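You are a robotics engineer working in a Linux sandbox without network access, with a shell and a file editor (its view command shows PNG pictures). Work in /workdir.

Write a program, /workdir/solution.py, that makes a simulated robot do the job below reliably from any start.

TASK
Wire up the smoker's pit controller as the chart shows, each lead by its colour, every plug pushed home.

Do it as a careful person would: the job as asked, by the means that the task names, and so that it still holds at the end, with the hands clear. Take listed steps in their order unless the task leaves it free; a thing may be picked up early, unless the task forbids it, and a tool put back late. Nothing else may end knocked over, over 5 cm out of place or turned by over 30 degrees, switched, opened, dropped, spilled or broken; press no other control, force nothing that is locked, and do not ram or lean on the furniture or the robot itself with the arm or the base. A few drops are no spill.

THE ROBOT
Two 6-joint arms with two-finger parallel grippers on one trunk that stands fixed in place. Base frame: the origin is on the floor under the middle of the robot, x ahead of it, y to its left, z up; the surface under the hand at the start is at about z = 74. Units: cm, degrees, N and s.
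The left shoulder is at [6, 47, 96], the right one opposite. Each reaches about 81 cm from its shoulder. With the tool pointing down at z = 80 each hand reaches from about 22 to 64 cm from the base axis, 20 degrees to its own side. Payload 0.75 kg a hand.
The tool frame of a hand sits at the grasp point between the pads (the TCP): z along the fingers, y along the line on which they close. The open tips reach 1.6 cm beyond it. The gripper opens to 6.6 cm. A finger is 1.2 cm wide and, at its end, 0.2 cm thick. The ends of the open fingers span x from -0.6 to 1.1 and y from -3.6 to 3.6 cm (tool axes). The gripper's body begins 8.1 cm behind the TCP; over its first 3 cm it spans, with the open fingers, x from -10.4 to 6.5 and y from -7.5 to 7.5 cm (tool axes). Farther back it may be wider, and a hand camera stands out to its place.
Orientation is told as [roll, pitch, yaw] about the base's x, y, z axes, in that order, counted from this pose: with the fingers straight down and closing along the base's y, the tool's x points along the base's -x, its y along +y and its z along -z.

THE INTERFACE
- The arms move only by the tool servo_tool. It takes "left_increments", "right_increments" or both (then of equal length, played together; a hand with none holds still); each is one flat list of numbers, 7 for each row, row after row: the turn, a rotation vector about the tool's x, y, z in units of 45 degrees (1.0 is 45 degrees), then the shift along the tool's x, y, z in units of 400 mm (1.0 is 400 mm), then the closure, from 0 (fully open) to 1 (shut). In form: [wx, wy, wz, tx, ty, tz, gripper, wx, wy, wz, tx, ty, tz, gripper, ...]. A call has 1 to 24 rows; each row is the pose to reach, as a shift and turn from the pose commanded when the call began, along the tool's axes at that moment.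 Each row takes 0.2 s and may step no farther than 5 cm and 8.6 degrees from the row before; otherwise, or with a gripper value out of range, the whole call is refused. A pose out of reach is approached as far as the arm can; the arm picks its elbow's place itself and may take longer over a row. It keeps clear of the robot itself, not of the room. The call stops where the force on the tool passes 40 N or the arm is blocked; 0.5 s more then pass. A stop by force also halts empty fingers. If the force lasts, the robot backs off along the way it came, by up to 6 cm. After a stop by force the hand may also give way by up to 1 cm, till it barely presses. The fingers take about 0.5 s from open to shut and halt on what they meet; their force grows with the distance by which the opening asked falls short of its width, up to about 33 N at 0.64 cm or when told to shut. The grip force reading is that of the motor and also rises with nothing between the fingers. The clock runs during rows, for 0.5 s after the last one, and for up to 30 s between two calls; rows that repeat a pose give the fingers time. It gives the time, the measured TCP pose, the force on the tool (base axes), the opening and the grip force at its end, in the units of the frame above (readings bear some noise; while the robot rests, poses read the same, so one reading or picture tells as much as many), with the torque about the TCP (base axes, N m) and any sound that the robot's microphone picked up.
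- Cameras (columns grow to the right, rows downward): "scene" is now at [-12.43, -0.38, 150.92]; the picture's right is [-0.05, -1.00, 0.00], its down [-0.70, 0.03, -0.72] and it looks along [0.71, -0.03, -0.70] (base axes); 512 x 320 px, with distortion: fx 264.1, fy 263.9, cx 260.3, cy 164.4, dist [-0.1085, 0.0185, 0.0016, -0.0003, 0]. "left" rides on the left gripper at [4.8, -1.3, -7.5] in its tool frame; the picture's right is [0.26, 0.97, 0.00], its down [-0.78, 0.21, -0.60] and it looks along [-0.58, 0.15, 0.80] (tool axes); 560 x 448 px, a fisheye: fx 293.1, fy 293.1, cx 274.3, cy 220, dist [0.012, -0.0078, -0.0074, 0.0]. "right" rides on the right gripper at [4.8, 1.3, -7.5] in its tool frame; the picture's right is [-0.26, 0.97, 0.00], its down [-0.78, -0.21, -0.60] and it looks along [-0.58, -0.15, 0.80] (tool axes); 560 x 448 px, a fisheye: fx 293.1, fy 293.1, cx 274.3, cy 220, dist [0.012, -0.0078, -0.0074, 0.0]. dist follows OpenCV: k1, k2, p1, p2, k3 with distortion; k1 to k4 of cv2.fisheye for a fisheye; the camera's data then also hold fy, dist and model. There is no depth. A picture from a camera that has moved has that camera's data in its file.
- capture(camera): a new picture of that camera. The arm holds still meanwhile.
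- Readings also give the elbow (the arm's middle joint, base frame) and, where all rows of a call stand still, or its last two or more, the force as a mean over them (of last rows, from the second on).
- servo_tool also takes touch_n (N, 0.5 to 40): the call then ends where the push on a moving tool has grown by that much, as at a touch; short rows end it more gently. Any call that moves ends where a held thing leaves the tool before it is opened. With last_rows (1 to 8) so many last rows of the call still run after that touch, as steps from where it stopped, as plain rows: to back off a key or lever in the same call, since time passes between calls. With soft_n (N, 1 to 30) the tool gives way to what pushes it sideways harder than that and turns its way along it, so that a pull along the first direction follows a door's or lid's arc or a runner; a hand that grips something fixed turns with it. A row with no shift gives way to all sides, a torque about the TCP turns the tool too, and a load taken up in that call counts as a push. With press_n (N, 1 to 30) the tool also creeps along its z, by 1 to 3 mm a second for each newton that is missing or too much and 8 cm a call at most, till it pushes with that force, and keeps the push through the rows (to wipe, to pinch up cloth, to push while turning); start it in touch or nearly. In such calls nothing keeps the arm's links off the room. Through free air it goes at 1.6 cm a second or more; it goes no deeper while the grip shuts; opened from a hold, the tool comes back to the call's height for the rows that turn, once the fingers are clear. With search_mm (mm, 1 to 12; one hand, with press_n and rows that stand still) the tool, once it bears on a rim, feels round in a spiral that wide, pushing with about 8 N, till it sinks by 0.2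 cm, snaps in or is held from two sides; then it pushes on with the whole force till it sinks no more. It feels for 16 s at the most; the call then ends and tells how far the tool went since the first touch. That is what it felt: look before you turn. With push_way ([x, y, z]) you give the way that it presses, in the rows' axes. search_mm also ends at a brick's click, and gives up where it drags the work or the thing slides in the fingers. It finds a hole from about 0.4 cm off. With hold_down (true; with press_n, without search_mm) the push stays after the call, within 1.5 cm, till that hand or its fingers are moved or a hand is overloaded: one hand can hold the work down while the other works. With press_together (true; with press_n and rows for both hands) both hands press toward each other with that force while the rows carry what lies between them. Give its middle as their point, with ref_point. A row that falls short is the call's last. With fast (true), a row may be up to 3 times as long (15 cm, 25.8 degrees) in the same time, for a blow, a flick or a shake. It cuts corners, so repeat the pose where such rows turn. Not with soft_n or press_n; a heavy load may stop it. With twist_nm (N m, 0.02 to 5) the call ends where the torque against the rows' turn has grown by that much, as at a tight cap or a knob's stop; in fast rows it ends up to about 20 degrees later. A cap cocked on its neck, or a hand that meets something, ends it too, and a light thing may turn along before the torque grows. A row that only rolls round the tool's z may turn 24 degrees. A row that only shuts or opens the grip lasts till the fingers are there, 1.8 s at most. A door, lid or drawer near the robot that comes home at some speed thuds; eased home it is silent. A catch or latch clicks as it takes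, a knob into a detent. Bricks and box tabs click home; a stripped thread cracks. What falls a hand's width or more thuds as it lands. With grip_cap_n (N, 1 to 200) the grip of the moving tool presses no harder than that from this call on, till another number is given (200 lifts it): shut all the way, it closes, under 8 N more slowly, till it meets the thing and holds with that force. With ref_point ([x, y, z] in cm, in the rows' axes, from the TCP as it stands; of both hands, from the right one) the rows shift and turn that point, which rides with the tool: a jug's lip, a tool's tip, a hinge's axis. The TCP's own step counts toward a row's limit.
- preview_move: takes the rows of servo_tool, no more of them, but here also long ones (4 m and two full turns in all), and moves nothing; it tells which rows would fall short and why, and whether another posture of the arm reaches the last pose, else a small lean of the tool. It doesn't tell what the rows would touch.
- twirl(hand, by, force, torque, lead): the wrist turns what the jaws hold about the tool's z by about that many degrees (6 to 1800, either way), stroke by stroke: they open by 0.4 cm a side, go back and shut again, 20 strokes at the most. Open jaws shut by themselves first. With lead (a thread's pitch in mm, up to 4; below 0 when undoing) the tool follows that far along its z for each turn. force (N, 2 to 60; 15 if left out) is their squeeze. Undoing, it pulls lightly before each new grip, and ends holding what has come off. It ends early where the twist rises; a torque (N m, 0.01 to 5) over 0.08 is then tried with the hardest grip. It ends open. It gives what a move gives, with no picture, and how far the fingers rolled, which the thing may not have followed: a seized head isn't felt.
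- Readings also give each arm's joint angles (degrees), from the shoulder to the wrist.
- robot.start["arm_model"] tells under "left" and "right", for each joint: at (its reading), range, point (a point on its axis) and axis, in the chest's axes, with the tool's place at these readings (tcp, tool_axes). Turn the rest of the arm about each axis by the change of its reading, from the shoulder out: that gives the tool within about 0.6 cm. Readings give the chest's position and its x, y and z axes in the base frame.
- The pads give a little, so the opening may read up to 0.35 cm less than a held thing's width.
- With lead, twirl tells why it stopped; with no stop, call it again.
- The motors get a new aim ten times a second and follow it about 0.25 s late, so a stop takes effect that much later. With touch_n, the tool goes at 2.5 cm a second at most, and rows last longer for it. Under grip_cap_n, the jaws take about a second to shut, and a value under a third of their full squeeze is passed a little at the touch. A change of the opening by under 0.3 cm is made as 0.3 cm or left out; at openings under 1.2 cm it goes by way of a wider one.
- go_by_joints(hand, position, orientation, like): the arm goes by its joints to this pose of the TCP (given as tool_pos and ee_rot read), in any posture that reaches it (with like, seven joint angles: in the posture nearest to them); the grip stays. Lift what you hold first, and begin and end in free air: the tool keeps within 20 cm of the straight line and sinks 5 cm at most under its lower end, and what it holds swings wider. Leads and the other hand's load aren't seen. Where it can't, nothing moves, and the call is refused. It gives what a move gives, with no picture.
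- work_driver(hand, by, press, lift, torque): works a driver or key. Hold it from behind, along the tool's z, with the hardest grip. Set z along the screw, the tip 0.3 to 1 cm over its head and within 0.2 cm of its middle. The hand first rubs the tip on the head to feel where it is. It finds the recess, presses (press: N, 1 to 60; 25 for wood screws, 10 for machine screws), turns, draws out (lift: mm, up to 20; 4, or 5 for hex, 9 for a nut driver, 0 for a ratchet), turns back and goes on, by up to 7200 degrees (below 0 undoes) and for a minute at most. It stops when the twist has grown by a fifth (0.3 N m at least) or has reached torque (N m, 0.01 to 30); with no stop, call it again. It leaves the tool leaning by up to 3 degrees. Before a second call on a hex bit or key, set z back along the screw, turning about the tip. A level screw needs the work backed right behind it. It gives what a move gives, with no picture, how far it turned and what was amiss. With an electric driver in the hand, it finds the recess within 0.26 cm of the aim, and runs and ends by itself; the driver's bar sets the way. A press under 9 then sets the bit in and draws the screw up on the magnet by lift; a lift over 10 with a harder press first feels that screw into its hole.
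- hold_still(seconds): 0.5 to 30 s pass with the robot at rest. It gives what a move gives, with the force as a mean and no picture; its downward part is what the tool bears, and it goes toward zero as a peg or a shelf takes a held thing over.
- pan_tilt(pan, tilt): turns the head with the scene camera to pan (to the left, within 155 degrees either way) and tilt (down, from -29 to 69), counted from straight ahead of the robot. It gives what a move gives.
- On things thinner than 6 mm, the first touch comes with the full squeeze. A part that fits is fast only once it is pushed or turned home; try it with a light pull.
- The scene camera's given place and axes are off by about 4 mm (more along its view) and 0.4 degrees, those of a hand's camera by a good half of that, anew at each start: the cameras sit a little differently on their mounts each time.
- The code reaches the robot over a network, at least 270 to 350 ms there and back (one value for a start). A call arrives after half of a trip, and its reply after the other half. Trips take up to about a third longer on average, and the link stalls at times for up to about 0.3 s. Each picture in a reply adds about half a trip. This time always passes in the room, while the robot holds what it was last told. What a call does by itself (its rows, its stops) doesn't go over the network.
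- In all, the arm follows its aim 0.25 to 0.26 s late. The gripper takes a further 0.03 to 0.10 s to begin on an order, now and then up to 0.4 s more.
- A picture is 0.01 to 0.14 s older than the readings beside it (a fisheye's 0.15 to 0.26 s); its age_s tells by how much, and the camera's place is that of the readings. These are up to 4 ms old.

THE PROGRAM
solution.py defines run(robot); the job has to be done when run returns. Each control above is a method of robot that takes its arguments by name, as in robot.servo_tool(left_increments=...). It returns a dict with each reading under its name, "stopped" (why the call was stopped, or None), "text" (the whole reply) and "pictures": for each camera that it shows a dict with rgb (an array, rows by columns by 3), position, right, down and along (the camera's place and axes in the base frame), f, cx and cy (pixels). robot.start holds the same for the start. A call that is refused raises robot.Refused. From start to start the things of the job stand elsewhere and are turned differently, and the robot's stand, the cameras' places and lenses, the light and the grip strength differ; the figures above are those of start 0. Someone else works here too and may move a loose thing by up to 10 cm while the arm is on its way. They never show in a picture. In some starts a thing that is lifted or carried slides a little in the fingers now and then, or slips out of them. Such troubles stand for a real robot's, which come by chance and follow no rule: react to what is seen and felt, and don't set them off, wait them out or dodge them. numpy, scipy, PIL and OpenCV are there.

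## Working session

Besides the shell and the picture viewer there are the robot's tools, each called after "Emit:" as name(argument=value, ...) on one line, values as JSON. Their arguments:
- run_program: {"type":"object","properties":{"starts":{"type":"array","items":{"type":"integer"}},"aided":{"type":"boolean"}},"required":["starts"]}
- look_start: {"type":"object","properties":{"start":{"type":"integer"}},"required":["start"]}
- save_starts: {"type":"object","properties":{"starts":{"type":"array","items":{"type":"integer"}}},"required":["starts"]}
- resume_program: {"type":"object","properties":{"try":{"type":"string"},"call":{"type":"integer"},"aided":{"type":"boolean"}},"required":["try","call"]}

Start 0 reads:
time: 0.0
left_tool_pos: [40.67, 23.84, 103.18]
left_ee_rot: [0.4, 0.5, -0.1]
left_force: [-0.6, -0.1, 0.4]
left_torque: [-0.01, 0.04, -0.03]
left_opening: 6.6
left_grip_force: 0.1
left_joint angles: [33.8, 11.8, 0.0, 80.1, 0.0, 88.8, 33.7]
left_elbow: [15.9, 40.39, 124.2]
right_tool_pos: [28.03, -7.45, 107.7]
right_ee_rot: [-0.7, 0.3, 0.1]
right_force: [-0.1, 0.2, -0.7]
right_torque: [0.06, -0.02, 0.02]
right_opening: 6.6
right_grip_force: 0.1
right_joint angles: [60.9, 20.5, 0.0, 58.6, 0.0, 101.7, 60.8]
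right_elbow: [13.8, -32.89, 121.99]
chest position: [-0.01, -0.01, 95.99]
chest axes: [[1.0, 0.0, 0.0], [0.0, 1.0, 0.0], [0.0, 0.0, 1.0]]
head pan, tilt: [-2.6, 44.3]
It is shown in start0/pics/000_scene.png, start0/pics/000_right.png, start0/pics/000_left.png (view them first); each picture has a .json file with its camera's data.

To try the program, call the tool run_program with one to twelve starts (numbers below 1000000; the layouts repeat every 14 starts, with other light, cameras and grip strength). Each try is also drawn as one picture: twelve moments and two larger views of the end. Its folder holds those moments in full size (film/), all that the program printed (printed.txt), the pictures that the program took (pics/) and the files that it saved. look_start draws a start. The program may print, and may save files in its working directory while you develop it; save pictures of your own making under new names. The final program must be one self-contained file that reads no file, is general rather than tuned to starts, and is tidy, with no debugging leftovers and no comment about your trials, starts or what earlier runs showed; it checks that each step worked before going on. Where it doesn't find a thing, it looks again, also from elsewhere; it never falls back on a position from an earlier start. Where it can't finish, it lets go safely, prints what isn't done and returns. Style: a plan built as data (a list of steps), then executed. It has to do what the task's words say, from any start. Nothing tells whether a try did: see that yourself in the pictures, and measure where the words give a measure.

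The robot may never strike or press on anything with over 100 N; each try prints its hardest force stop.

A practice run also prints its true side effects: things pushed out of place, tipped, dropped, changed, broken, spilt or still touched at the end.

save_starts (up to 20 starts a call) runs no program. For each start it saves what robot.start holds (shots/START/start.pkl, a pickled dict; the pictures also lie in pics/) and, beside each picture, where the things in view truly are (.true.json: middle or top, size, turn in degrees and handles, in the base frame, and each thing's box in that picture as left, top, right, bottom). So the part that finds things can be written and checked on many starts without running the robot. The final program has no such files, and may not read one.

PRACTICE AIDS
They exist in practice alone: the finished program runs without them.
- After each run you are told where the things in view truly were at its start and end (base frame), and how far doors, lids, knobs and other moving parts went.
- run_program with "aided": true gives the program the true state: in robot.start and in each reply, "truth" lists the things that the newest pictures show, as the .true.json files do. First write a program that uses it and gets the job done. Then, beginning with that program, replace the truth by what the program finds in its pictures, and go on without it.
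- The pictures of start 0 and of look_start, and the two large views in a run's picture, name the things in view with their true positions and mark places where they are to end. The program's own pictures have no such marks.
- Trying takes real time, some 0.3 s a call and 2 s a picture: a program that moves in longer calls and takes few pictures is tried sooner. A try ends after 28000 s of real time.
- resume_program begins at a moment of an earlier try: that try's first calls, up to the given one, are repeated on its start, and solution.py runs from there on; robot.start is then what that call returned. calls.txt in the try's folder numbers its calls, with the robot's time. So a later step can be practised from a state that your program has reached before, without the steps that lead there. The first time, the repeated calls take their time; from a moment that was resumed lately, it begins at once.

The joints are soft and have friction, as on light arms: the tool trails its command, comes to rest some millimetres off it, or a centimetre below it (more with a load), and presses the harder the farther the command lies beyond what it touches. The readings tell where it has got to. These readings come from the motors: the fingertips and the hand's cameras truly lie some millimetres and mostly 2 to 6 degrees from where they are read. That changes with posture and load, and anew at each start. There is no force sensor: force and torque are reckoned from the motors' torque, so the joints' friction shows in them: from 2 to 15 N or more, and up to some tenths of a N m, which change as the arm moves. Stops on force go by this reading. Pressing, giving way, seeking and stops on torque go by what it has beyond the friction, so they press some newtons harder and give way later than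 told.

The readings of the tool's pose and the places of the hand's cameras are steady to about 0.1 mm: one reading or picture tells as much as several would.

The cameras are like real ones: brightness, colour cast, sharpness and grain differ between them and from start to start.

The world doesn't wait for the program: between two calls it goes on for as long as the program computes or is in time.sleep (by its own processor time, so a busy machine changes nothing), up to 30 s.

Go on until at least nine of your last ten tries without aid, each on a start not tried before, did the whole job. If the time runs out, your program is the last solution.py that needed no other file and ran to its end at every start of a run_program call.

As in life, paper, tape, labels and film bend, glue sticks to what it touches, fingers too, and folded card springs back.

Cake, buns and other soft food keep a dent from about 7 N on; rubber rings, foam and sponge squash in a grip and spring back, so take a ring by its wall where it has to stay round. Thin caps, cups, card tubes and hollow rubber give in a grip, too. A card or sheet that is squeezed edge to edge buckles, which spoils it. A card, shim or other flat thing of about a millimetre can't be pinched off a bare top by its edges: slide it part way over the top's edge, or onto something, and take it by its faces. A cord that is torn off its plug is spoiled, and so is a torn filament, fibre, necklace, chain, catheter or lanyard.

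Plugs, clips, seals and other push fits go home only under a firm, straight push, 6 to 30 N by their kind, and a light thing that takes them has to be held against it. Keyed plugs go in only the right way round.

```bash
cd /workdir; ls -laR . | head -50; cat start0/pics/*.json; nproc; free -g; python3 -V; python3 -c "import cv2, scipy, numpy; print(cv2.__version__, scipy.__version__, numpy.__version__)"
```

```text
.:
total 16
drwxr-xr-x  4 agent agent 4096 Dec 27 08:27 .
drwxr-xr-x 22 root  root  4096 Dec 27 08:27 ..
drwxr-xr-x  2 agent agent 4096 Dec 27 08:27 pics
drwxr-xr-x  3 agent agent 4096 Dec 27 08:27 start0

./pics:
total 8
drwxr-xr-x 2 agent agent 4096 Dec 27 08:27 .
drwxr-xr-x 4 agent agent 4096 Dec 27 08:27 ..

./start0:
total 12
drwxr-xr-x 3 agent agent 4096 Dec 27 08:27 .
drwxr-xr-x 4 agent agent 4096 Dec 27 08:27 ..
drwxr-xr-x 2 agent agent 4096 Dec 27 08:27 pics

./start0/pics:
total 988
drwxr-xr-x 2 agent agent   4096 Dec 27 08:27 .
drwxr-xr-x 3 agent agent   4096 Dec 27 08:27 ..
-rw-r--r-- 1 agent agent    267 Jan  1  1970 000_left.json
-rw-r--r-- 1 agent agent 372911 Jan  1  1970 000_left.png
-rw-r--r-- 1 agent agent    269 Jan  1  1970 000_right.json
-rw-r--r-- 1 agent agent 352089 Jan  1  1970 000_right.png
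-rw-r--r-- 1 agent agent    275 Jan  1  1970 000_scene.json
-rw-r--r-- 1 agent agent 259210 Jan  1  1970 000_scene.png
{"position": [35.88, 22.5, 110.77], "right": [-0.2555, 0.9668, 0.0083], "down": [0.781, 0.2014, 0.5912], "along": [0.5699, 0.1575, -0.8065], "f": 293.1, "cx": 274.3, "cy": 220.0, "fy": 293.1, "dist": [0.012, -0.0078, -0.0074, 0.0], "model": "fisheye", "age_s": 0.188}{"position": [23.23, -6.11, 115.2], "right": [0.2542, 0.967, -0.0132], "down": [0.7796, -0.1968, 0.5945], "along": [0.5724, -0.1614, -0.8039], "f": 293.1, "cx": 274.3, "cy": 220.0, "fy": 293.1, "dist": [0.012, -0.0078, -0.0074, 0.0], "model": "fisheye", "age_s": 0.255}{"position": [-12.43, -0.38, 150.92], "right": [-0.0459, -0.9989, 0.0], "down": [-0.6977, 0.032, -0.7157], "along": [0.715, -0.0328, -0.6984], "f": 264.1, "cx": 260.3, "cy": 164.4, "fy": 263.9, "dist": [-0.1085, 0.0185, 0.0016, -0.0003, 0], "model": "radial", "age_s": 0.042}2
               total        used        free      shared  buff/cache   available
Mem:               3           0           3           0           0           3
Swap:              0           0           0
Python 3.13.15
4.12.0 1.16.1 2.3.5
```

View /workdir/start0/pics/000_scene.png

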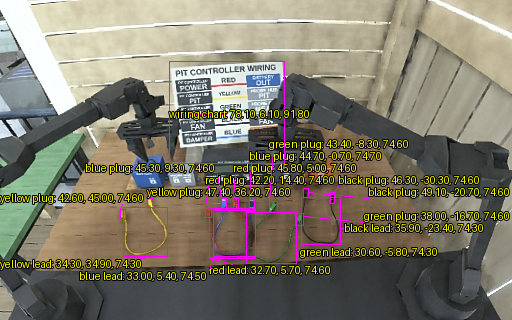

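View /workdir/start0/pics/000_right.png

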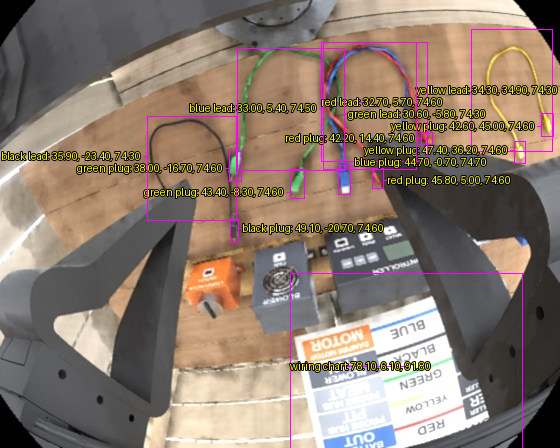

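View /workdir/start0/pics/000_left.png

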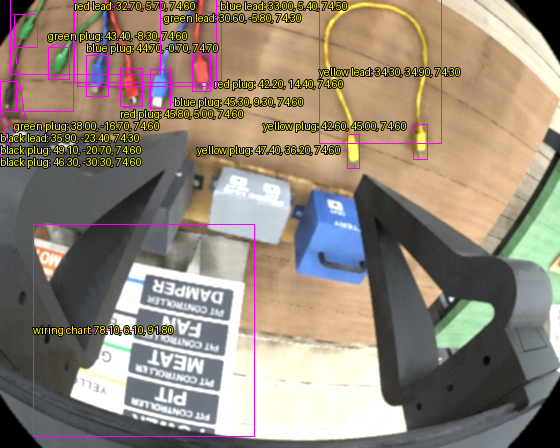

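Emit:
save_starts(starts=[0,1,2,3,4,5,6,7,8,9,10,11,12,13])

```text
shots/0: start.pkl, pics/000_scene.true.json, pics/000_right.true.json, pics/000_left.true.json
shots/1: start.pkl, pics/000_scene.true.json, pics/000_right.true.json, pics/000_left.true.json
shots/2: start.pkl, pics/000_scene.true.json, pics/000_right.true.json, pics/000_left.true.json
shots/3: start.pkl, pics/000_scene.true.json, pics/000_right.true.json, pics/000_left.true.json
shots/4: start.pkl, pics/000_scene.true.json, pics/000_right.true.json, pics/000_left.true.json
shots/5: start.pkl, pics/000_scene.true.json, pics/000_right.true.json, pics/000_left.true.json
shots/6: start.pkl, pics/000_scene.true.json, pics/000_right.true.json, pics/000_left.true.json
shots/7: start.pkl, pics/000_scene.true.json, pics/000_right.true.json, pics/000_left.true.json
shots/8: start.pkl, pics/000_scene.true.json, pics/000_right.true.json, pics/000_left.true.json
shots/9: start.pkl, pics/000_scene.true.json, pics/000_right.true.json, pics/000_left.true.json
shots/10: start.pkl, pics/000_scene.true.json, pics/000_right.true.json, pics/000_left.true.json
shots/11: start.pkl, pics/000_scene.true.json, pics/000_right.true.json, pics/000_left.true.json
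shots/12: start.pkl, pics/000_scene.true.json, pics/000_right.true.json, pics/000_left.true.json
shots/13: start.pkl, pics/000_scene.true.json, pics/000_right.true.json, pics/000_left.true.json
```

Emit:
look_start(start=1)

```text
time: 0.0
left_tool_pos: [34.74, 6.85, 103.02]
left_ee_rot: [0.7, 0.5, -0.1]
left_force: [-0.1, 0.5, -0.5]
left_torque: [-0.04, -0.02, 0.0]
left_opening: 6.6
left_grip_force: 0.0
left_joint angles: [54.4, 29.4, 0.0, 53.3, 0.1, 98.2, 54.3]
left_elbow: [17.61, 30.79, 119.2]
right_tool_pos: [37.2, -19.11, 103.22]
right_ee_rot: [-0.5, 0.5, 0.1]
right_force: [-1.5, 0.4, 0.0]
right_torque: [0.03, -0.01, -0.02]
right_opening: 6.6
right_grip_force: 0.1
right_joint angles: [41.8, 12.1, 0.0, 79.6, 0.0, 89.0, 41.6]
right_elbow: [15.0, -38.89, 124.09]
chest position: [0.0, -0.01, 96.0]
chest axes: [[1.0, 0.0, 0.0], [0.0, 1.0, 0.0], [0.0, 0.0, 1.0]]
head pan, tilt: [-13.4, 62.2]
pictures: runs/002_start1/pics/000_scene.png, runs/002_start1/pics/000_right.png, runs/002_start1/pics/000_left.png
```

```bash
cd /workdir; ls -R shots/0; cat shots/0/pics/000_scene.true.json; echo; python3 -c "
import pickle
d=pickle.load(open('shots/0/start.pkl','rb'))
for k,v in d.items():
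    if k=='pictures':
        for c,p in v.items(): print(c,{a:(b if a!='rgb' else b.shape) for a,b in p.items()})
    else: print(k,':',v)
"; pip list 2>/dev/null
```

```text
shots/0:
pics
start.pkl

shots/0/pics:
000_left.json
000_left.png
000_left.true.json
000_right.json
000_right.png
000_right.true.json
000_scene.json
000_scene.png
000_scene.true.json
{"time_s": 0.0, "things": [{"name": "yellow lead", "centre": [34.3, 34.9, 74.3], "corners": [[40.6, 43.9, 74.6], [27.6, 37.5, 74.2], [31.8, 28.0, 74.2], [45.3, 35.1, 74.6]], "top_z": 74.6, "box": [123, 207, 167, 256]}, {"name": "yellow plug", "centre": [42.6, 45.0, 74.6], "size": [1.3, 1.3, 5.1], "yaw": -62.0, "tilt": 90, "foot_top_z": [74.0, 75.3], "box": [120, 209, 125, 219]}, {"name": "yellow plug", "centre": [47.4, 36.2, 74.6], "size": [1.3, 1.3, 5.1], "yaw": -62.0, "tilt": 90, "foot_top_z": [74.0, 75.3], "box": [147, 198, 153, 207]}, {"name": "red lead", "centre": [32.7, 5.7, 74.6], "corners": [[40.2, 13.7, 74.6], [25.6, 7.3, 74.2], [28.9, -0.3, 74.8], [43.8, 4.3, 74.6]], "top_z": 75.0, "box": [209, 208, 255, 258]}, {"name": "red plug", "centre": [42.2, 14.4, 74.6], "size": [1.3, 1.3, 4.6], "yaw": -71.0, "tilt": 90, "foot_top_z": [74.0, 75.3], "box": [205, 207, 211, 217]}, {"name": "red plug", "centre": [45.8, 5.0, 74.6], "size": [1.3, 1.3, 4.6], "yaw": -72.0, "tilt": 90, "foot_top_z": [74.0, 75.3], "box": [233, 198, 238, 208]}, {"name": "blue lead", "centre": [33.0, 5.4, 74.5], "corners": [[26.7, 10.0, 74.5], [26.5, 2.6, 74.7], [42.4, -0.5, 74.6], [43.0, 9.3, 74.7]], "top_z": 74.7, "box": [213, 210, 255, 256]}, {"name": "blue plug", "centre": [45.3, 9.3, 74.6], "size": [1.6, 1.3, 5.0], "yaw": -91.0, "tilt": 90, "foot_top_z": [74.0, 75.3], "box": [221, 198, 226, 210]}, {"name": "blue plug", "centre": [44.7, -0.7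, 74.7], "size": [1.6, 1.3, 5.0], "yaw": -95.0, "tilt": 90, "foot_top_z": [74.0, 75.3], "box": [249, 199, 254, 210]}, {"name": "green lead", "centre": [30.6, -5.8, 74.3], "corners": [[28.2, 1.2, 74.2], [23.2, -6.4, 74.2], [36.0, -15.4, 74.6], [41.5, -7.0, 74.6]], "top_z": 74.6, "box": [246, 212, 296, 263]}, {"name": "green plug", "centre": [43.4, -8.3, 74.6], "size": [1.3, 1.3, 5.1], "yaw": -123.0, "tilt": 90, "foot_top_z": [74.0, 75.3], "box": [269, 201, 277, 212]}, {"name": "green plug", "centre": [38.0, -16.7, 74.6], "size": [1.3, 1.3, 5.1], "yaw": -123.0, "tilt": 90, "foot_top_z": [74.0, 75.3], "box": [295, 213, 303, 225]}, {"name": "black lead", "centre": [35.9, -23.4, 74.3], "corners": [[30.9, -18.5, 74.2], [28.9, -26.9, 74.2], [44.2, -29.7, 74.6], [47.1, -20.1, 74.6]], "top_z": 74.6, "box": [301, 197, 340, 244]}, {"name": "black plug", "centre": [49.1, -20.7, 74.6], "size": [1.3, 1.3, 4.6], "yaw": -107.0, "tilt": 90, "foot_top_z": [74.0, 75.3], "box": [303, 188, 308, 197]}, {"name": "black plug", "centre": [46.3, -30.3, 74.6], "size": [1.3, 1.3, 4.6], "yaw": -107.0, "tilt": 90, "foot_top_z": [74.0, 75.3], "box": [330, 192, 334, 203]}, {"name": "wiring chart", "centre": [78.1, 6.1, 91.8], "size": [42.0, 19.3, 35.5], "yaw": -86.0, "tilt": 0, "foot_top_z": [74.0, 109.5], "box": [169, 61, 284, 163]}]}
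stopped : None
text : time: 0.0
left_tool_pos: [40.67, 23.84, 103.18]
left_ee_rot: [0.4, 0.5, -0.1]
left_force: [-0.6, -0.1, 0.4]
left_torque: [-0.01, 0.04, -0.03]
left_opening: 6.6
left_grip_force: 0.1
left_joint angles: [33.8, 11.8, 0.0, 80.1, 0.0, 88.8, 33.7]
left_elbow: [15.9, 40.39, 124.2]
right_tool_pos: [28.03, -7.45, 107.7]
right_ee_rot: [-0.7, 0.3, 0.1]
right_force: [-0.1, 0.2, -0.7]
right_torque: [0.06, -0.02, 0.02]
right_opening: 6.6
right_grip_force: 0.1
right_joint angles: [60.9, 20.5, 0.0, 58.6, 0.0, 101.7, 60.8]
right_elbow: [13.8, -32.89, 121.99]
chest position: [-0.01, -0.01, 95.99]
chest axes: [[1.0, 0.0, 0.0], [0.0, 1.0, 0.0], [0.0, 0.0, 1.0]]
head pan, tilt: [-2.6, 44.3]
time : 0.0
left_tool_pos : [40.67, 23.84, 103.18]
left_ee_rot : [0.4, 0.5, -0.1]
left_force : [-0.6, -0.1, 0.4]
left_torque : [-0.01, 0.04, -0.03]
left_opening : 6.6
left_grip_force : 0.1
left_joint angles : [33.8, 11.8, 0.0, 80.1, 0.0, 88.8, 33.7]
left_elbow : [15.9, 40.39, 124.2]
right_tool_pos : [28.03, -7.45, 107.7]
right_ee_rot : [-0.7, 0.3, 0.1]
right_force : [-0.1, 0.2, -0.7]
right_torque : [0.06, -0.02, 0.02]
right_opening : 6.6
right_grip_force : 0.1
right_joint angles : [60.9, 20.5, 0.0, 58.6, 0.0, 101.7, 60.8]
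right_elbow : [13.8, -32.89, 121.99]
chest position : [-0.01, -0.01, 95.99]
chest axes : [[1.0, 0.0, 0.0], [0.0, 1.0, 0.0], [0.0, 0.0, 1.0]]
head pan, tilt : [-2.6, 44.3]
scene {'position': array([-12.43,  -0.38, 150.92]), 'right': array([-0.0459, -0.9989,  0.    ]), 'down': array([-0.6977,  0.032 , -0.7157]), 'along': array([ 0.715 , -0.0328, -0.6984]), 'f': 264.1, 'cx': 260.3, 'cy': 164.4, 'fy': 263.9, 'dist': array([-0.1085,  0.0185,  0.0016, -0.0003,  0.    ]), 'model': 'radial', 'age_s': 0.042, 'rgb': (320, 512, 3)}
right {'position': array([ 23.23,  -6.11, 115.2 ]), 'right': array([ 0.2542,  0.967 , -0.0132]), 'down': array([ 0.7796, -0.1968,  0.5945]), 'along': array([ 0.5724, -0.1614, -0.8039]), 'f': 293.1, 'cx': 274.3, 'cy': 220.0, 'fy': 293.1, 'dist': array([ 0.012 , -0.0078, -0.0074,  0.    ]), 'model': 'fisheye', 'age_s': 0.255, 'rgb': (448, 560, 3)}
left {'position': array([ 35.88,  22.5 , 110.77]), 'right': array([-0.2555,  0.9668,  0.0083]), 'down': array([0.781 , 0.2014, 0.5912]), 'along': array([ 0.5699,  0.1575, -0.8065]), 'f': 293.1, 'cx': 274.3, 'cy': 220.0, 'fy': 293.1, 'dist': array([ 0.012 , -0.0078, -0.0074,  0.    ]), 'model': 'fisheye', 'age_s': 0.188, 'rgb': (448, 560, 3)}
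arm_model : {'left': {'at': [33.77, 11.77, 0.0, 80.11, 0.01, 88.79, 33.67], 'range': [[-175.0, 175.0], [-104.0, 70.0], [0.0, 0.0], [2.0, 178.0], [-175.0, 175.0], [-105.0, 126.0], [-175.0, 175.0]], 'point': [[6.0, 47.0, -4.8], [6.0, 47.0, 0.0], [6.0, 47.0, 0.0], [15.94, 40.36, 28.15], [32.55, 29.25, 27.5], [40.86, 23.69, 27.17], [40.76, 23.76, 16.69]], 'axis': [[0.0, 0.0, -1.0], [0.5558, 0.8313, 0.0], [0.0, 0.0, 0.0], [0.5558, 0.8313, 0.0], [-0.8309, 0.5555, 0.0329], [0.5558, 0.8313, -0.0001], [0.0098, -0.0064, 0.9999]], 'slides': [False, False, False, False, False, False, False], 'tcp': [40.67, 23.82, 7.19], 'tool_axes': [[-1.0, 0.0009, 0.009], [0.0009, 1.0, 0.0064], [-0.009, 0.0064, -0.9999]]}, 'right': {'at': [60.88, 20.51, 0.0, 58.63, 0.01, 101.65, 60.77], 'range': [[-175.0, 175.0], [-104.0, 70.0], [0.0, 0.0], [2.0, 178.0], [-175.0, 175.0], [-105.0, 126.0], [-175.0, 175.0]], 'point': [[6.0, -47.0, -4.81], [6.0, -47.0, 0.0], [6.0, -47.0, 0.0], [13.83, -32.94, 26.01], [23.39, -15.79, 29.78], [28.16, -7.21, 31.67], [28.09, -7.33, 21.19]], 'axis': [[0.0, 0.0, 1.0], [-0.8736, 0.4866, 0.0], [0.0, 0.0, 0.0], [-0.8736, 0.4866, 0.0], [0.4779, 0.858, 0.1885], [-0.8736, 0.4866, 0.0001], [-0.0068, -0.0119, -0.9999]], 'slides': [False, False, False, False, False, False, False], 'tcp': [28.04, -7.44, 11.69], 'tool_axes': [[-1.0, -0.0012, 0.006], [-0.0013, 0.9999, -0.0119], [-0.006, -0.0119, -0.9999]]}}
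```

```bash
cd /workdir; mkdir -p v; python3 -c "
import cv2,numpy as np
for g in range(4):
    ims=[cv2.imread(f'shots/{i}/pics/000_scene.png') for i in range(g*4,min(14,g*4+4))]
    while len(ims)<4: ims.append(ims[0]*0)
    ims=[cv2.resize(i,None,fx=2,fy=2,interpolation=cv2.INTER_CUBIC) for i in ims]
    cv2.imwrite(f'v/scene{g}.png',np.vstack([np.hstack(ims[:2]),np.hstack(ims[2:])]))
"
```

```text
(no output)
```

View /workdir/v/scene0.png

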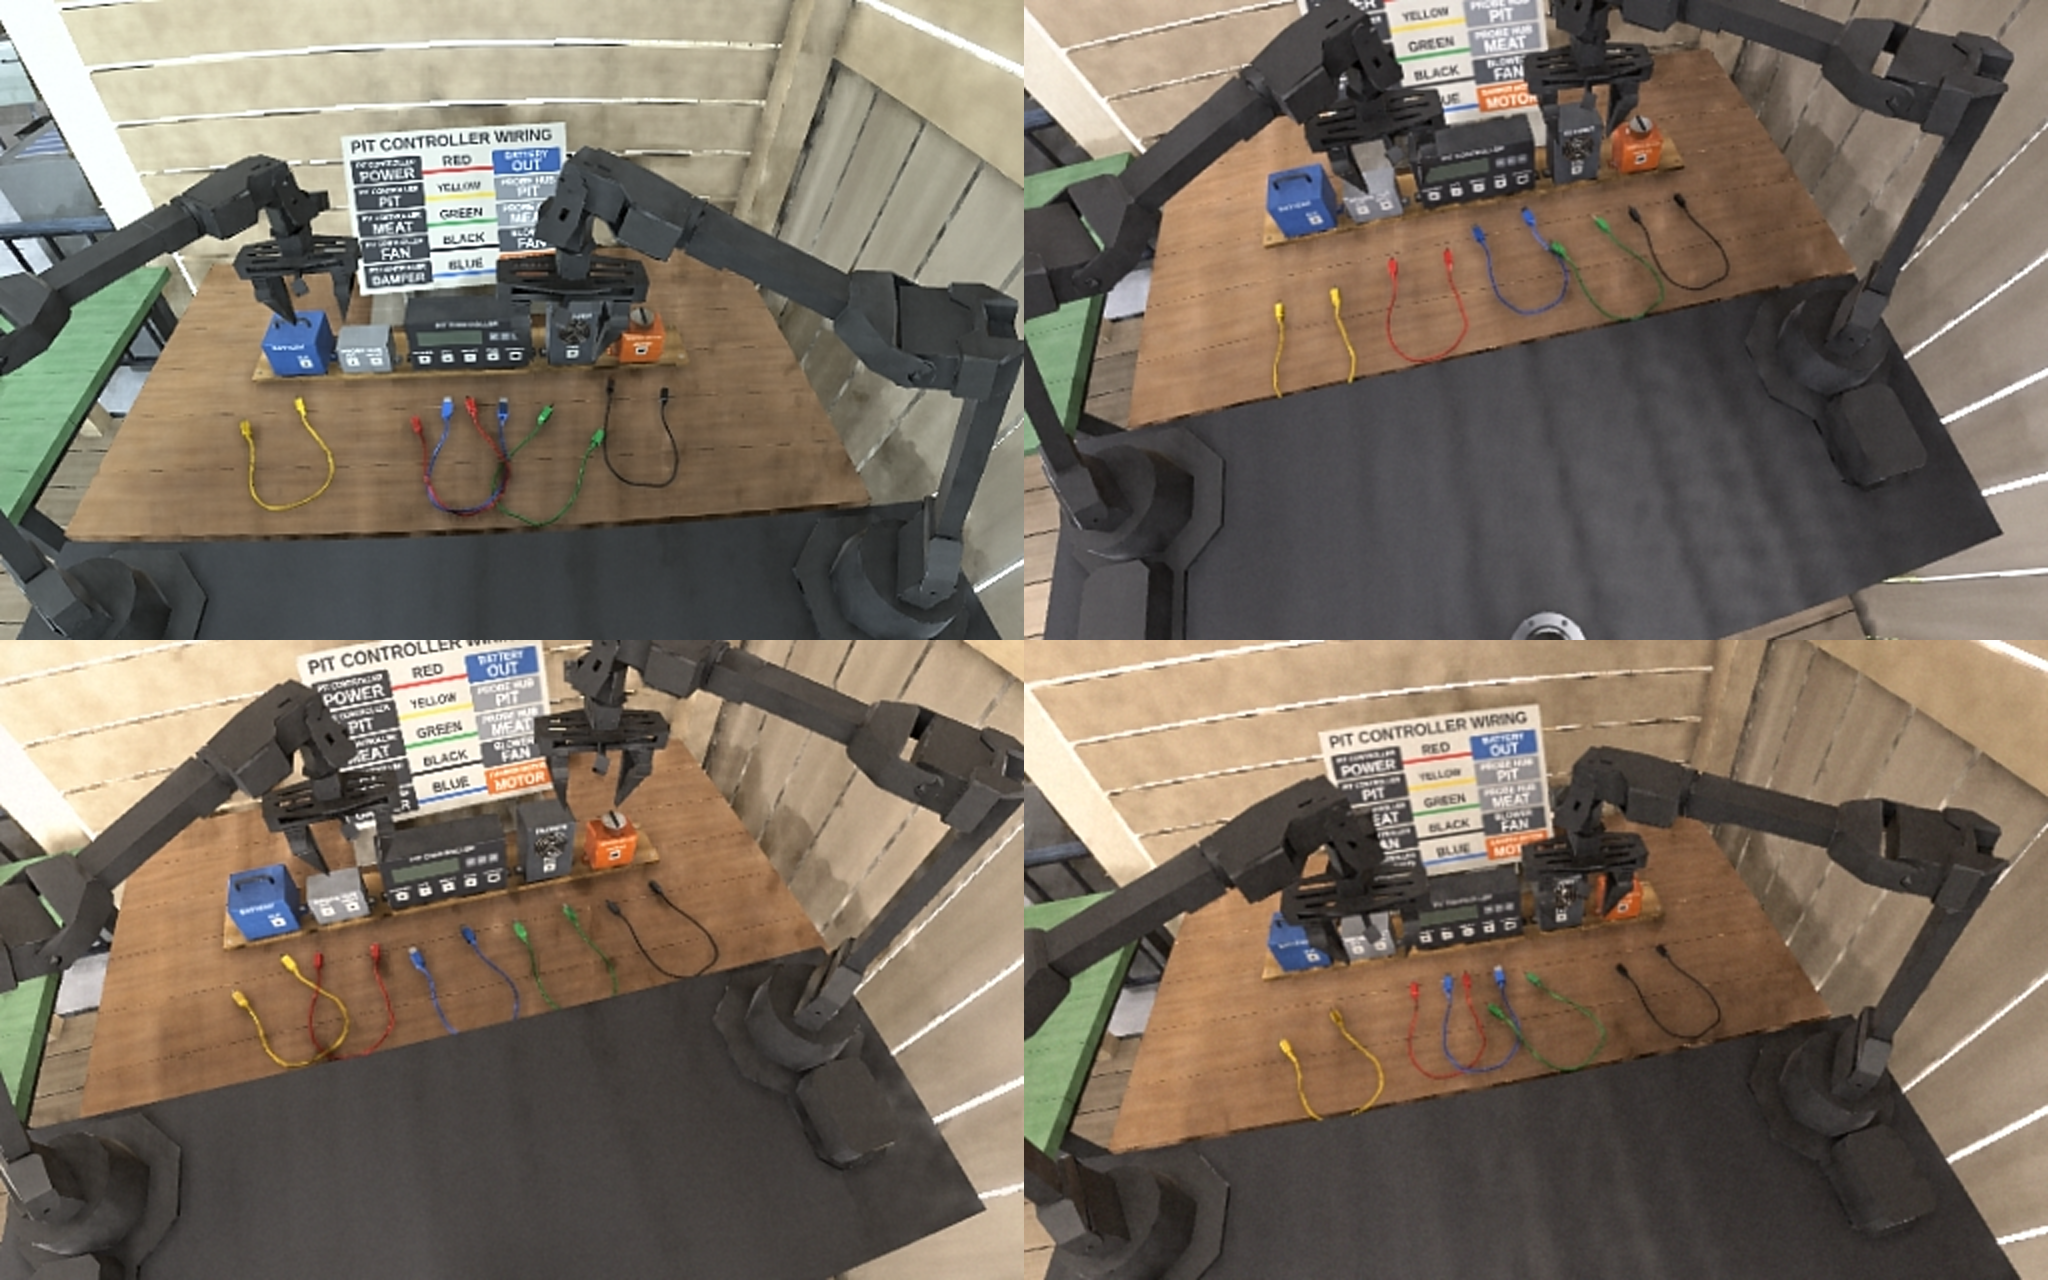

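View /workdir/v/scene1.png

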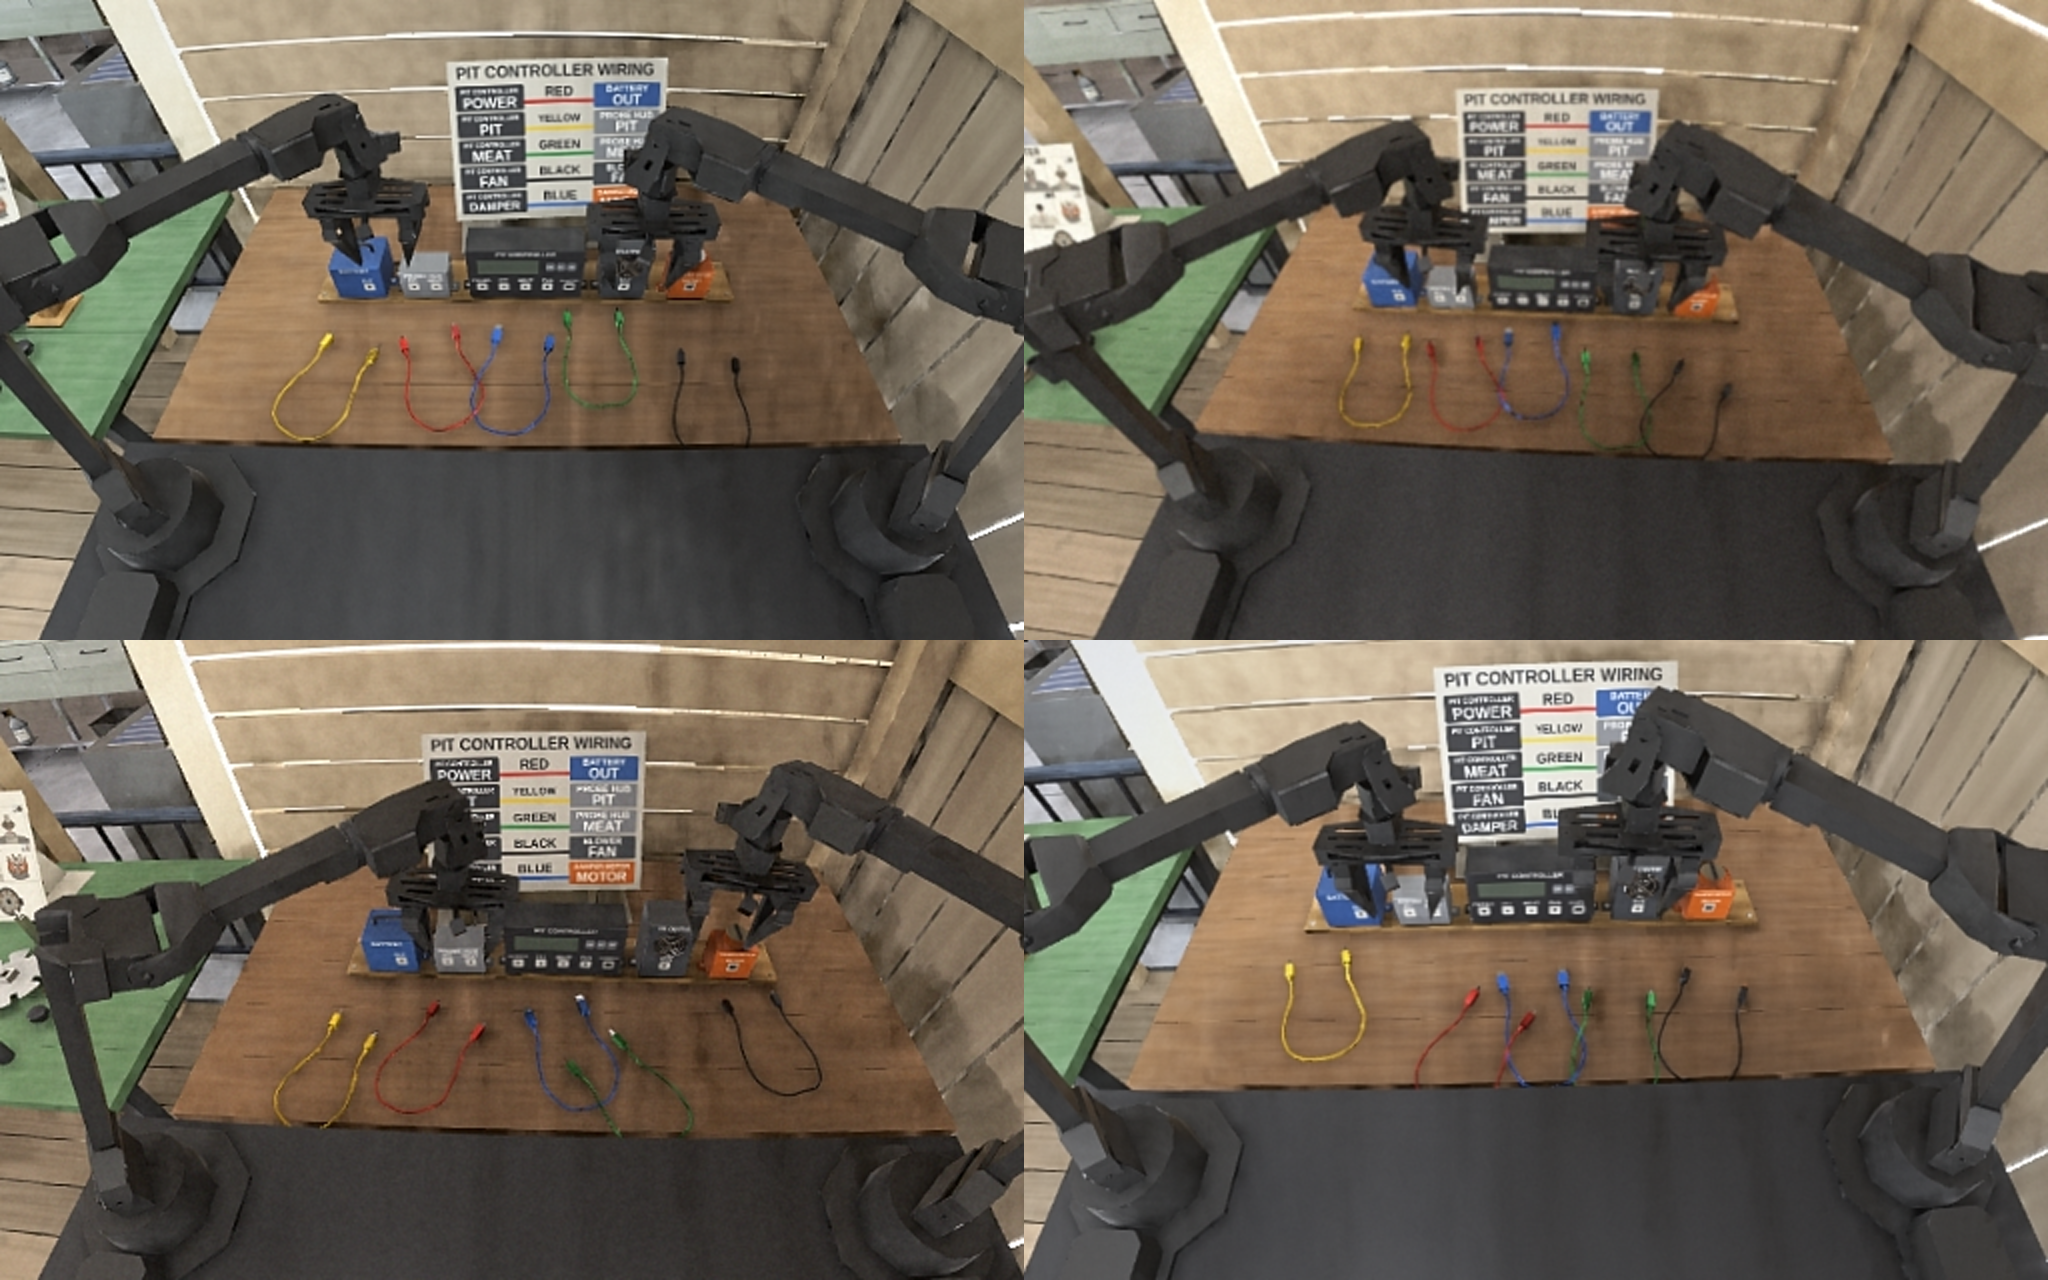

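View /workdir/v/scene2.png

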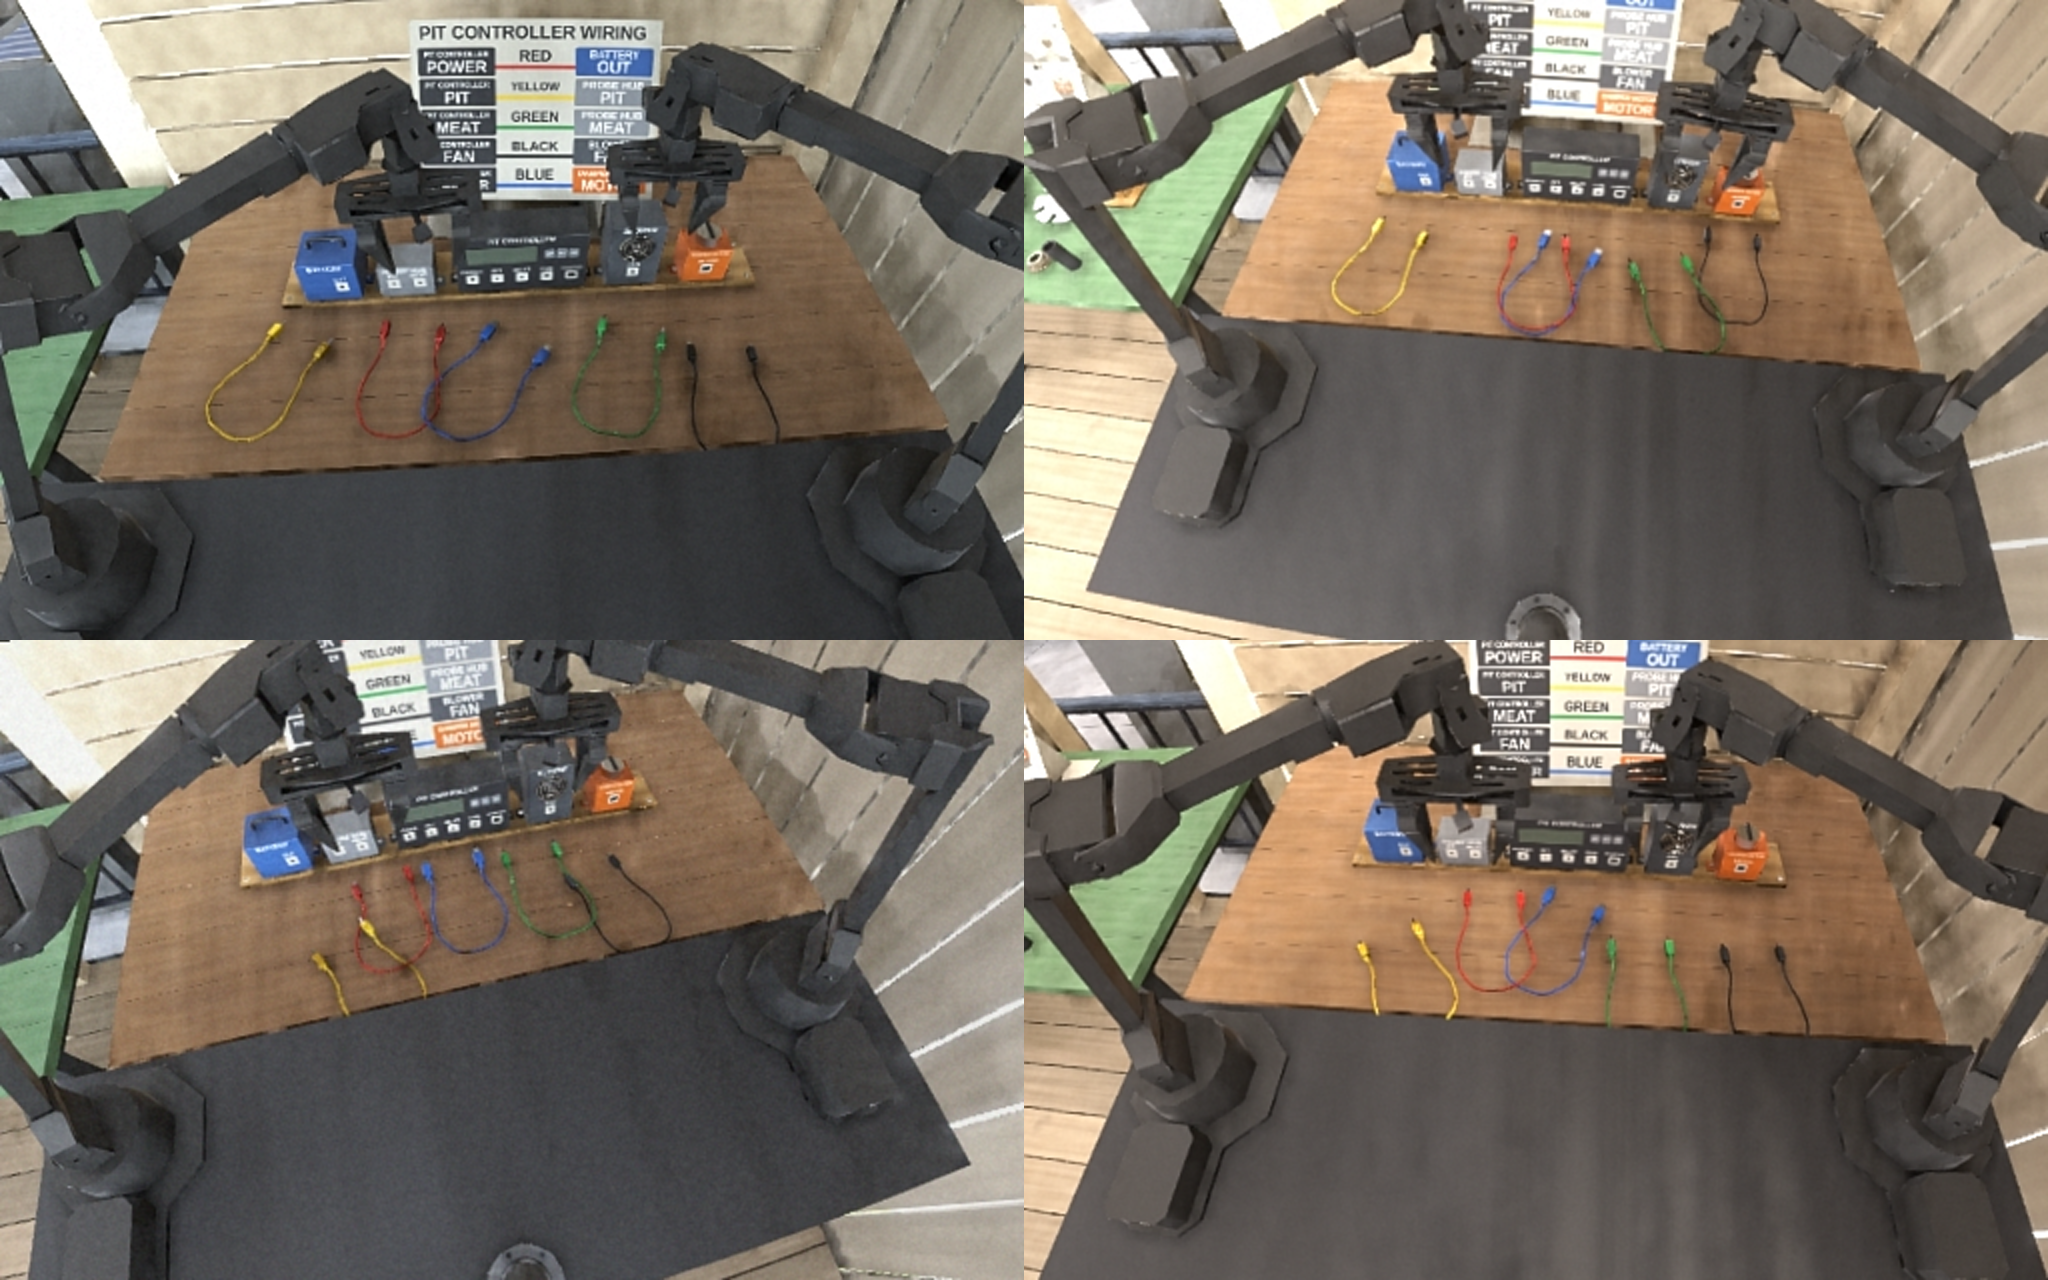

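```bash
cd /workdir; python3 -c "
import json,pickle
for i in range(14):
    T={}
    for c in ('scene','left','right'):
        for t in json.load(open(f'shots/{i}/pics/000_{c}.true.json'))['things']:
            T[(t['name'],tuple(t['centre']))]=t
    d=pickle.load(open(f'shots/{i}/start.pkl','rb'))
    print(i,d['head pan, tilt'],d['pictures']['scene']['position'], [ (t['centre'],t['yaw']) for k,t in T.items() if 'chart' in k[0]], set(k[0] for k in T if 'plug' not in k[0] and 'lead' not in k[0]))
    print('   ',' '.join('%s(%.0f,%.0f,%.1f|%d,%d)'%(k[0][:3],*k[1],t['yaw']+90,t['tilt']) for k,t in T.items() if 'plug' in k[0]))
"
```

```text
0 [-2.6, 44.3] [-12.43  -0.38 150.92] [([78.1, 6.1, 91.8], -86.0)] {'wiring chart'}
    yel(43,45,74.6|28,90) yel(47,36,74.6|28,90) red(42,14,74.6|19,90) red(46,5,74.6|18,90) blu(45,9,74.6|-1,90) blu(45,-1,74.7|-5,90) gre(43,-8,74.6|-33,90) gre(38,-17,74.6|-33,90) bla(49,-21,74.6|-17,90) bla(46,-30,74.6|-17,90)
1 [-13.4, 62.2] [-14.4  -1.5 148.6] [([76.6, -1.8, 91.8], -92.0)] {'wiring chart'}
    yel(38,34,74.6|3,90) yel(39,24,74.6|3,90) red(43,13,74.6|-3,90) red(42,3,74.6|-3,90) blu(46,-3,74.6|10,90) blu(48,-13,74.6|10,90) gre(40,-16,74.6|21,90) gre(43,-26,74.6|21,90) bla(44,-33,74.6|9,90) bla(45,-43,74.6|9,90)
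2 [-15.1, 57.5] [-13.93  -1.82 149.15] [([73.3, -9.1, 91.8], -87.0)] {'wiring chart'}
    yel(38,34,74.6|31,90) yel(43,25,74.6|31,90) red(42,20,74.7|-4,88) red(41,10,74.6|-2,90) blu(38,3,74.6|16,90) blu(40,-7,74.6|16,90) gre(39,-16,74.6|8,90) gre(41,-26,74.6|8,90) bla(40,-34,74.6|17,90) bla(43,-43,74.6|17,90)
3 [-11.8, 51.7] [-13.24  -1.56 149.89] [] set()
    yel(37,36,74.6|27,90) yel(42,27,74.6|27,90) red(45,12,74.6|-1,90) red(45,2,74.6|-1,90) blu(45,5,74.6|-4,90) blu(45,-5,74.6|2,90) gre(37,-2,74.7|33,89) gre(43,-11,74.6|35,90) bla(41,-28,74.6|18,90) bla(44,-38,74.6|18,90)
4 [0.5, 51.8] [-1.3090e+01  7.0000e-02  1.4988e+02] [] set()
    yel(44,38,74.6|-20,90) yel(40,28,74.6|-20,90) red(43,23,74.6|19,90) red(46,13,74.6|16,90) blu(45,5,74.7|-10,90) blu(43,-4,74.6|-11,90) gre(49,-8,74.6|1,90) gre(49,-18,74.6|1,90) bla(40,-28,74.6|-9,90) bla(38,-38,74.6|-9,90)
5 [2.7, 50.5] [-12.98   0.37 150.05] [] set()
    yel(44,43,74.6|9,90) yel(46,33,74.6|9,90) red(43,27,74.6|20,90) red(46,18,74.6|19,90) blu(47,12,74.6|4,90) blu(49,2,74.6|6,90) gre(43,-4,74.6|3,90) gre(43,-14,74.6|0,90) bla(41,-22,74.6|-30,90) bla(36,-31,74.6|-30,90)
6 [1.7, 48.0] [-12.74   0.24 150.39] [] set()
    yel(42,36,74.6|-11,90) yel(38,29,74.6|-14,90) red(46,19,74.6|-20,90) red(41,10,74.6|-27,90) blu(44,1,74.6|16,90) blu(47,-9,74.6|16,90) gre(34,-6,74.7|36,88) gre(40,-14,74.6|36,90) bla(48,-36,74.6|10,90) bla(49,-46,74.6|10,90)
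7 [-1.4, 52.8] [-13.2   -0.19 149.74] [] set()
    yel(45,43,74.6|16,90) yel(47,33,74.6|16,90) red(38,10,74.6|-27,90) red(33,1,74.7|-33,88) blu(41,5,74.6|11,90) blu(42,-5,74.6|4,90) gre(38,-9,74.7|-12,89) gre(37,-20,74.6|-11,90) bla(42,-26,74.6|-25,90) bla(38,-35,74.6|-24,90)
8 [-4.1, 51.4] [-13.08  -0.55 149.93] [([77.8, -8.9, 91.8], -94.0)] {'wiring chart'}
    yel(48,37,74.6|-28,90) yel(44,28,74.6|-28,90) red(48,18,74.6|-6,90) red(46,9,74.7|-8,89) blu(46,1,74.6|-36,90) blu(40,-7,74.6|-36,90) gre(46,-18,74.6|-21,90) gre(42,-27,74.6|-21,90) bla(39,-31,74.6|-6,90) bla(38,-41,74.6|-6,90)
9 [5.0, 62.1] [-14.24   0.57 148.61] [] set()
    yel(45,39,74.6|-15,90) yel(43,29,74.6|-15,90) red(43,12,74.6|-4,90) red(43,1,74.6|6,90) blu(44,6,74.6|-16,90) blu(40,-4,74.7|-26,89) gre(39,-12,74.6|21,90) gre(41,-22,74.7|22,89) bla(48,-26,74.6|-6,90) bla(48,-36,74.6|-6,90)
10 [-14.0, 62.4] [-14.45  -1.56 148.58] [] set()
    yel(34,23,74.6|27,90) yel(38,14,74.6|27,90) red(47,15,74.6|11,90) red(49,5,74.6|11,90) blu(48,2,74.6|3,90) blu(49,-8,74.6|3,90) gre(47,-13,74.6|0,90) gre(47,-23,74.6|0,90) bla(39,-24,74.6|16,90) bla(42,-33,74.6|16,90)
11 [3.8, 58.1] [-13.77   0.46 149.07] [] set()
    yel(34,35,74.6|31,90) yel(39,26,74.6|31,90) red(46,18,74.6|4,90) red(47,8,74.7|6,89) blu(48,3,74.6|-20,90) blu(44,-6,74.6|-22,90) gre(37,-8,74.6|3,90) gre(38,-18,74.6|3,90) bla(37,-28,74.6|5,90) bla(38,-38,74.6|5,90)
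12 [3.9, 53.4] [-13.27   0.51 149.67] [] set()
    yel(48,37,74.6|-11,90) yel(46,27,74.6|-11,90) red(46,19,74.6|-13,90) red(44,9,74.6|-13,90) blu(48,-4,74.6|-20,90) blu(44,-14,74.6|-20,90) gre(43,-8,74.6|0,90) gre(43,-18,74.6|0,90) bla(40,-29,74.6|26,90) bla(44,-38,74.6|26,90)
13 [-3.3, 45.8] [-12.57  -0.47 150.7 ] [] set()
    yel(39,39,74.6|14,90) yel(42,29,74.6|14,90) red(40,13,74.6|0,90) red(39,3,74.6|0,90) blu(46,7,74.6|-1,90) blu(46,-3,74.6|-1,90) gre(44,-13,74.6|27,90) gre(49,-22,74.7|28,88) bla(48,-30,74.6|-36,90) bla(43,-38,74.6|-35,90)
```

```bash
cd /workdir; cat > lib0.py <<'EOF'
import numpy as np, cv2, pickle
from scipy.spatial.transform import Rotation as Rot
R0=np.diag([-1.,1.,-1.])
def rpy(a): return Rot.from_euler('xyz',a,degrees=True).as_matrix()@R0
def torpy(R): return Rot.from_matrix(R@R0).as_euler('xyz',degrees=True)
class Arm:
    def __init__(s,robot,name):
        s.r=robot;s.n=name;s.last=robot.start
        s.p=np.array(robot.start[name+'_tool_pos'],float);s.R=rpy(robot.start[name+'_ee_rot']);s.g=0.
    def move(s,p,R,g=None,step=3.,astep=6.,hold=0,**kw):
        if g is None: g=s.g
        p=np.array(p,float)
        while True:
            d=s.R.T@(p-s.p); w=Rot.from_matrix(s.R.T@R).as_rotvec(degrees=True)
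            n=int(max(1,np.ceil(np.linalg.norm(d)/step),np.ceil(np.linalg.norm(w)/astep)))
            m=min(n,24-hold)
            rows=[]
            for i in list(range(1,m+1))+[m]*hold:
                rows+=list(w*i/n/45)+list(d*i/n/40)+[g]
            o=s.r.servo_tool(**{s.n+'_increments':[float(x) for x in rows]},**kw)
            s.p=s.p+s.R@d*m/n; s.R=s.R@Rot.from_rotvec(w*m/n,degrees=True).as_matrix(); s.g=g; s.last=o
            if m==n or o['stopped']: break
        print(s.n,'cmd',s.p.round(2),torpy(s.R).round(1),'got',o[s.n+'_tool_pos'],o[s.n+'_ee_rot'],'F',o[s.n+'_force'],'q',o[s.n+'_joint angles'],o['stopped'],'t',o['time'])
        return o
EOF
cat lib0.py > solution.py; cat >> solution.py <<'EOF'
def run(robot):
    L=Arm(robot,'left');Rr=Arm(robot,'right')
    log=[]
    def cap(c):
        o=robot.capture(camera=c); log.append(o); return o
    o=L.move([30,40,100],rpy([0,0,0])); print(o['text']); print(o.keys(), o['pictures'].keys())
    Rr.move([30,-40,100],rpy([0,0,0]))
    o=robot.pan_tilt(pan=0,tilt=50); print(o['text'])
    o=cap('scene'); print(o['text'])
    for p,a in [([42,36,84],[0,-25,0]),([48,30,82],[0,-30,0]),([48,20,82],[0,-30,0]),([48,10,82],[0,-30,0]),([44,8,80],[0,-10,0]),([46,2,82],[0,-35,0]),([35,20,92],[0,-25,0])]:
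        L.move(p,rpy(a),g=0); cap('left')
    cap('scene')
    L.move([30,40,100],rpy([0,0,0]))
    for p,a in [([42,-25,84],[0,-25,0]),([48,-28,82],[0,-30,0]),([48,-16,82],[0,-30,0]),([48,-5,82],[0,-35,0]),([42,-8,80],[0,-10,0]),([35,-10,92],[0,-25,0])]:
        Rr.move(p,rpy(a),g=0); cap('right')
    Rr.move([30,-40,100],rpy([0,0,0]))
    pickle.dump(log,open('log.pkl','wb'))
EOF
```

```text
(no output)
```

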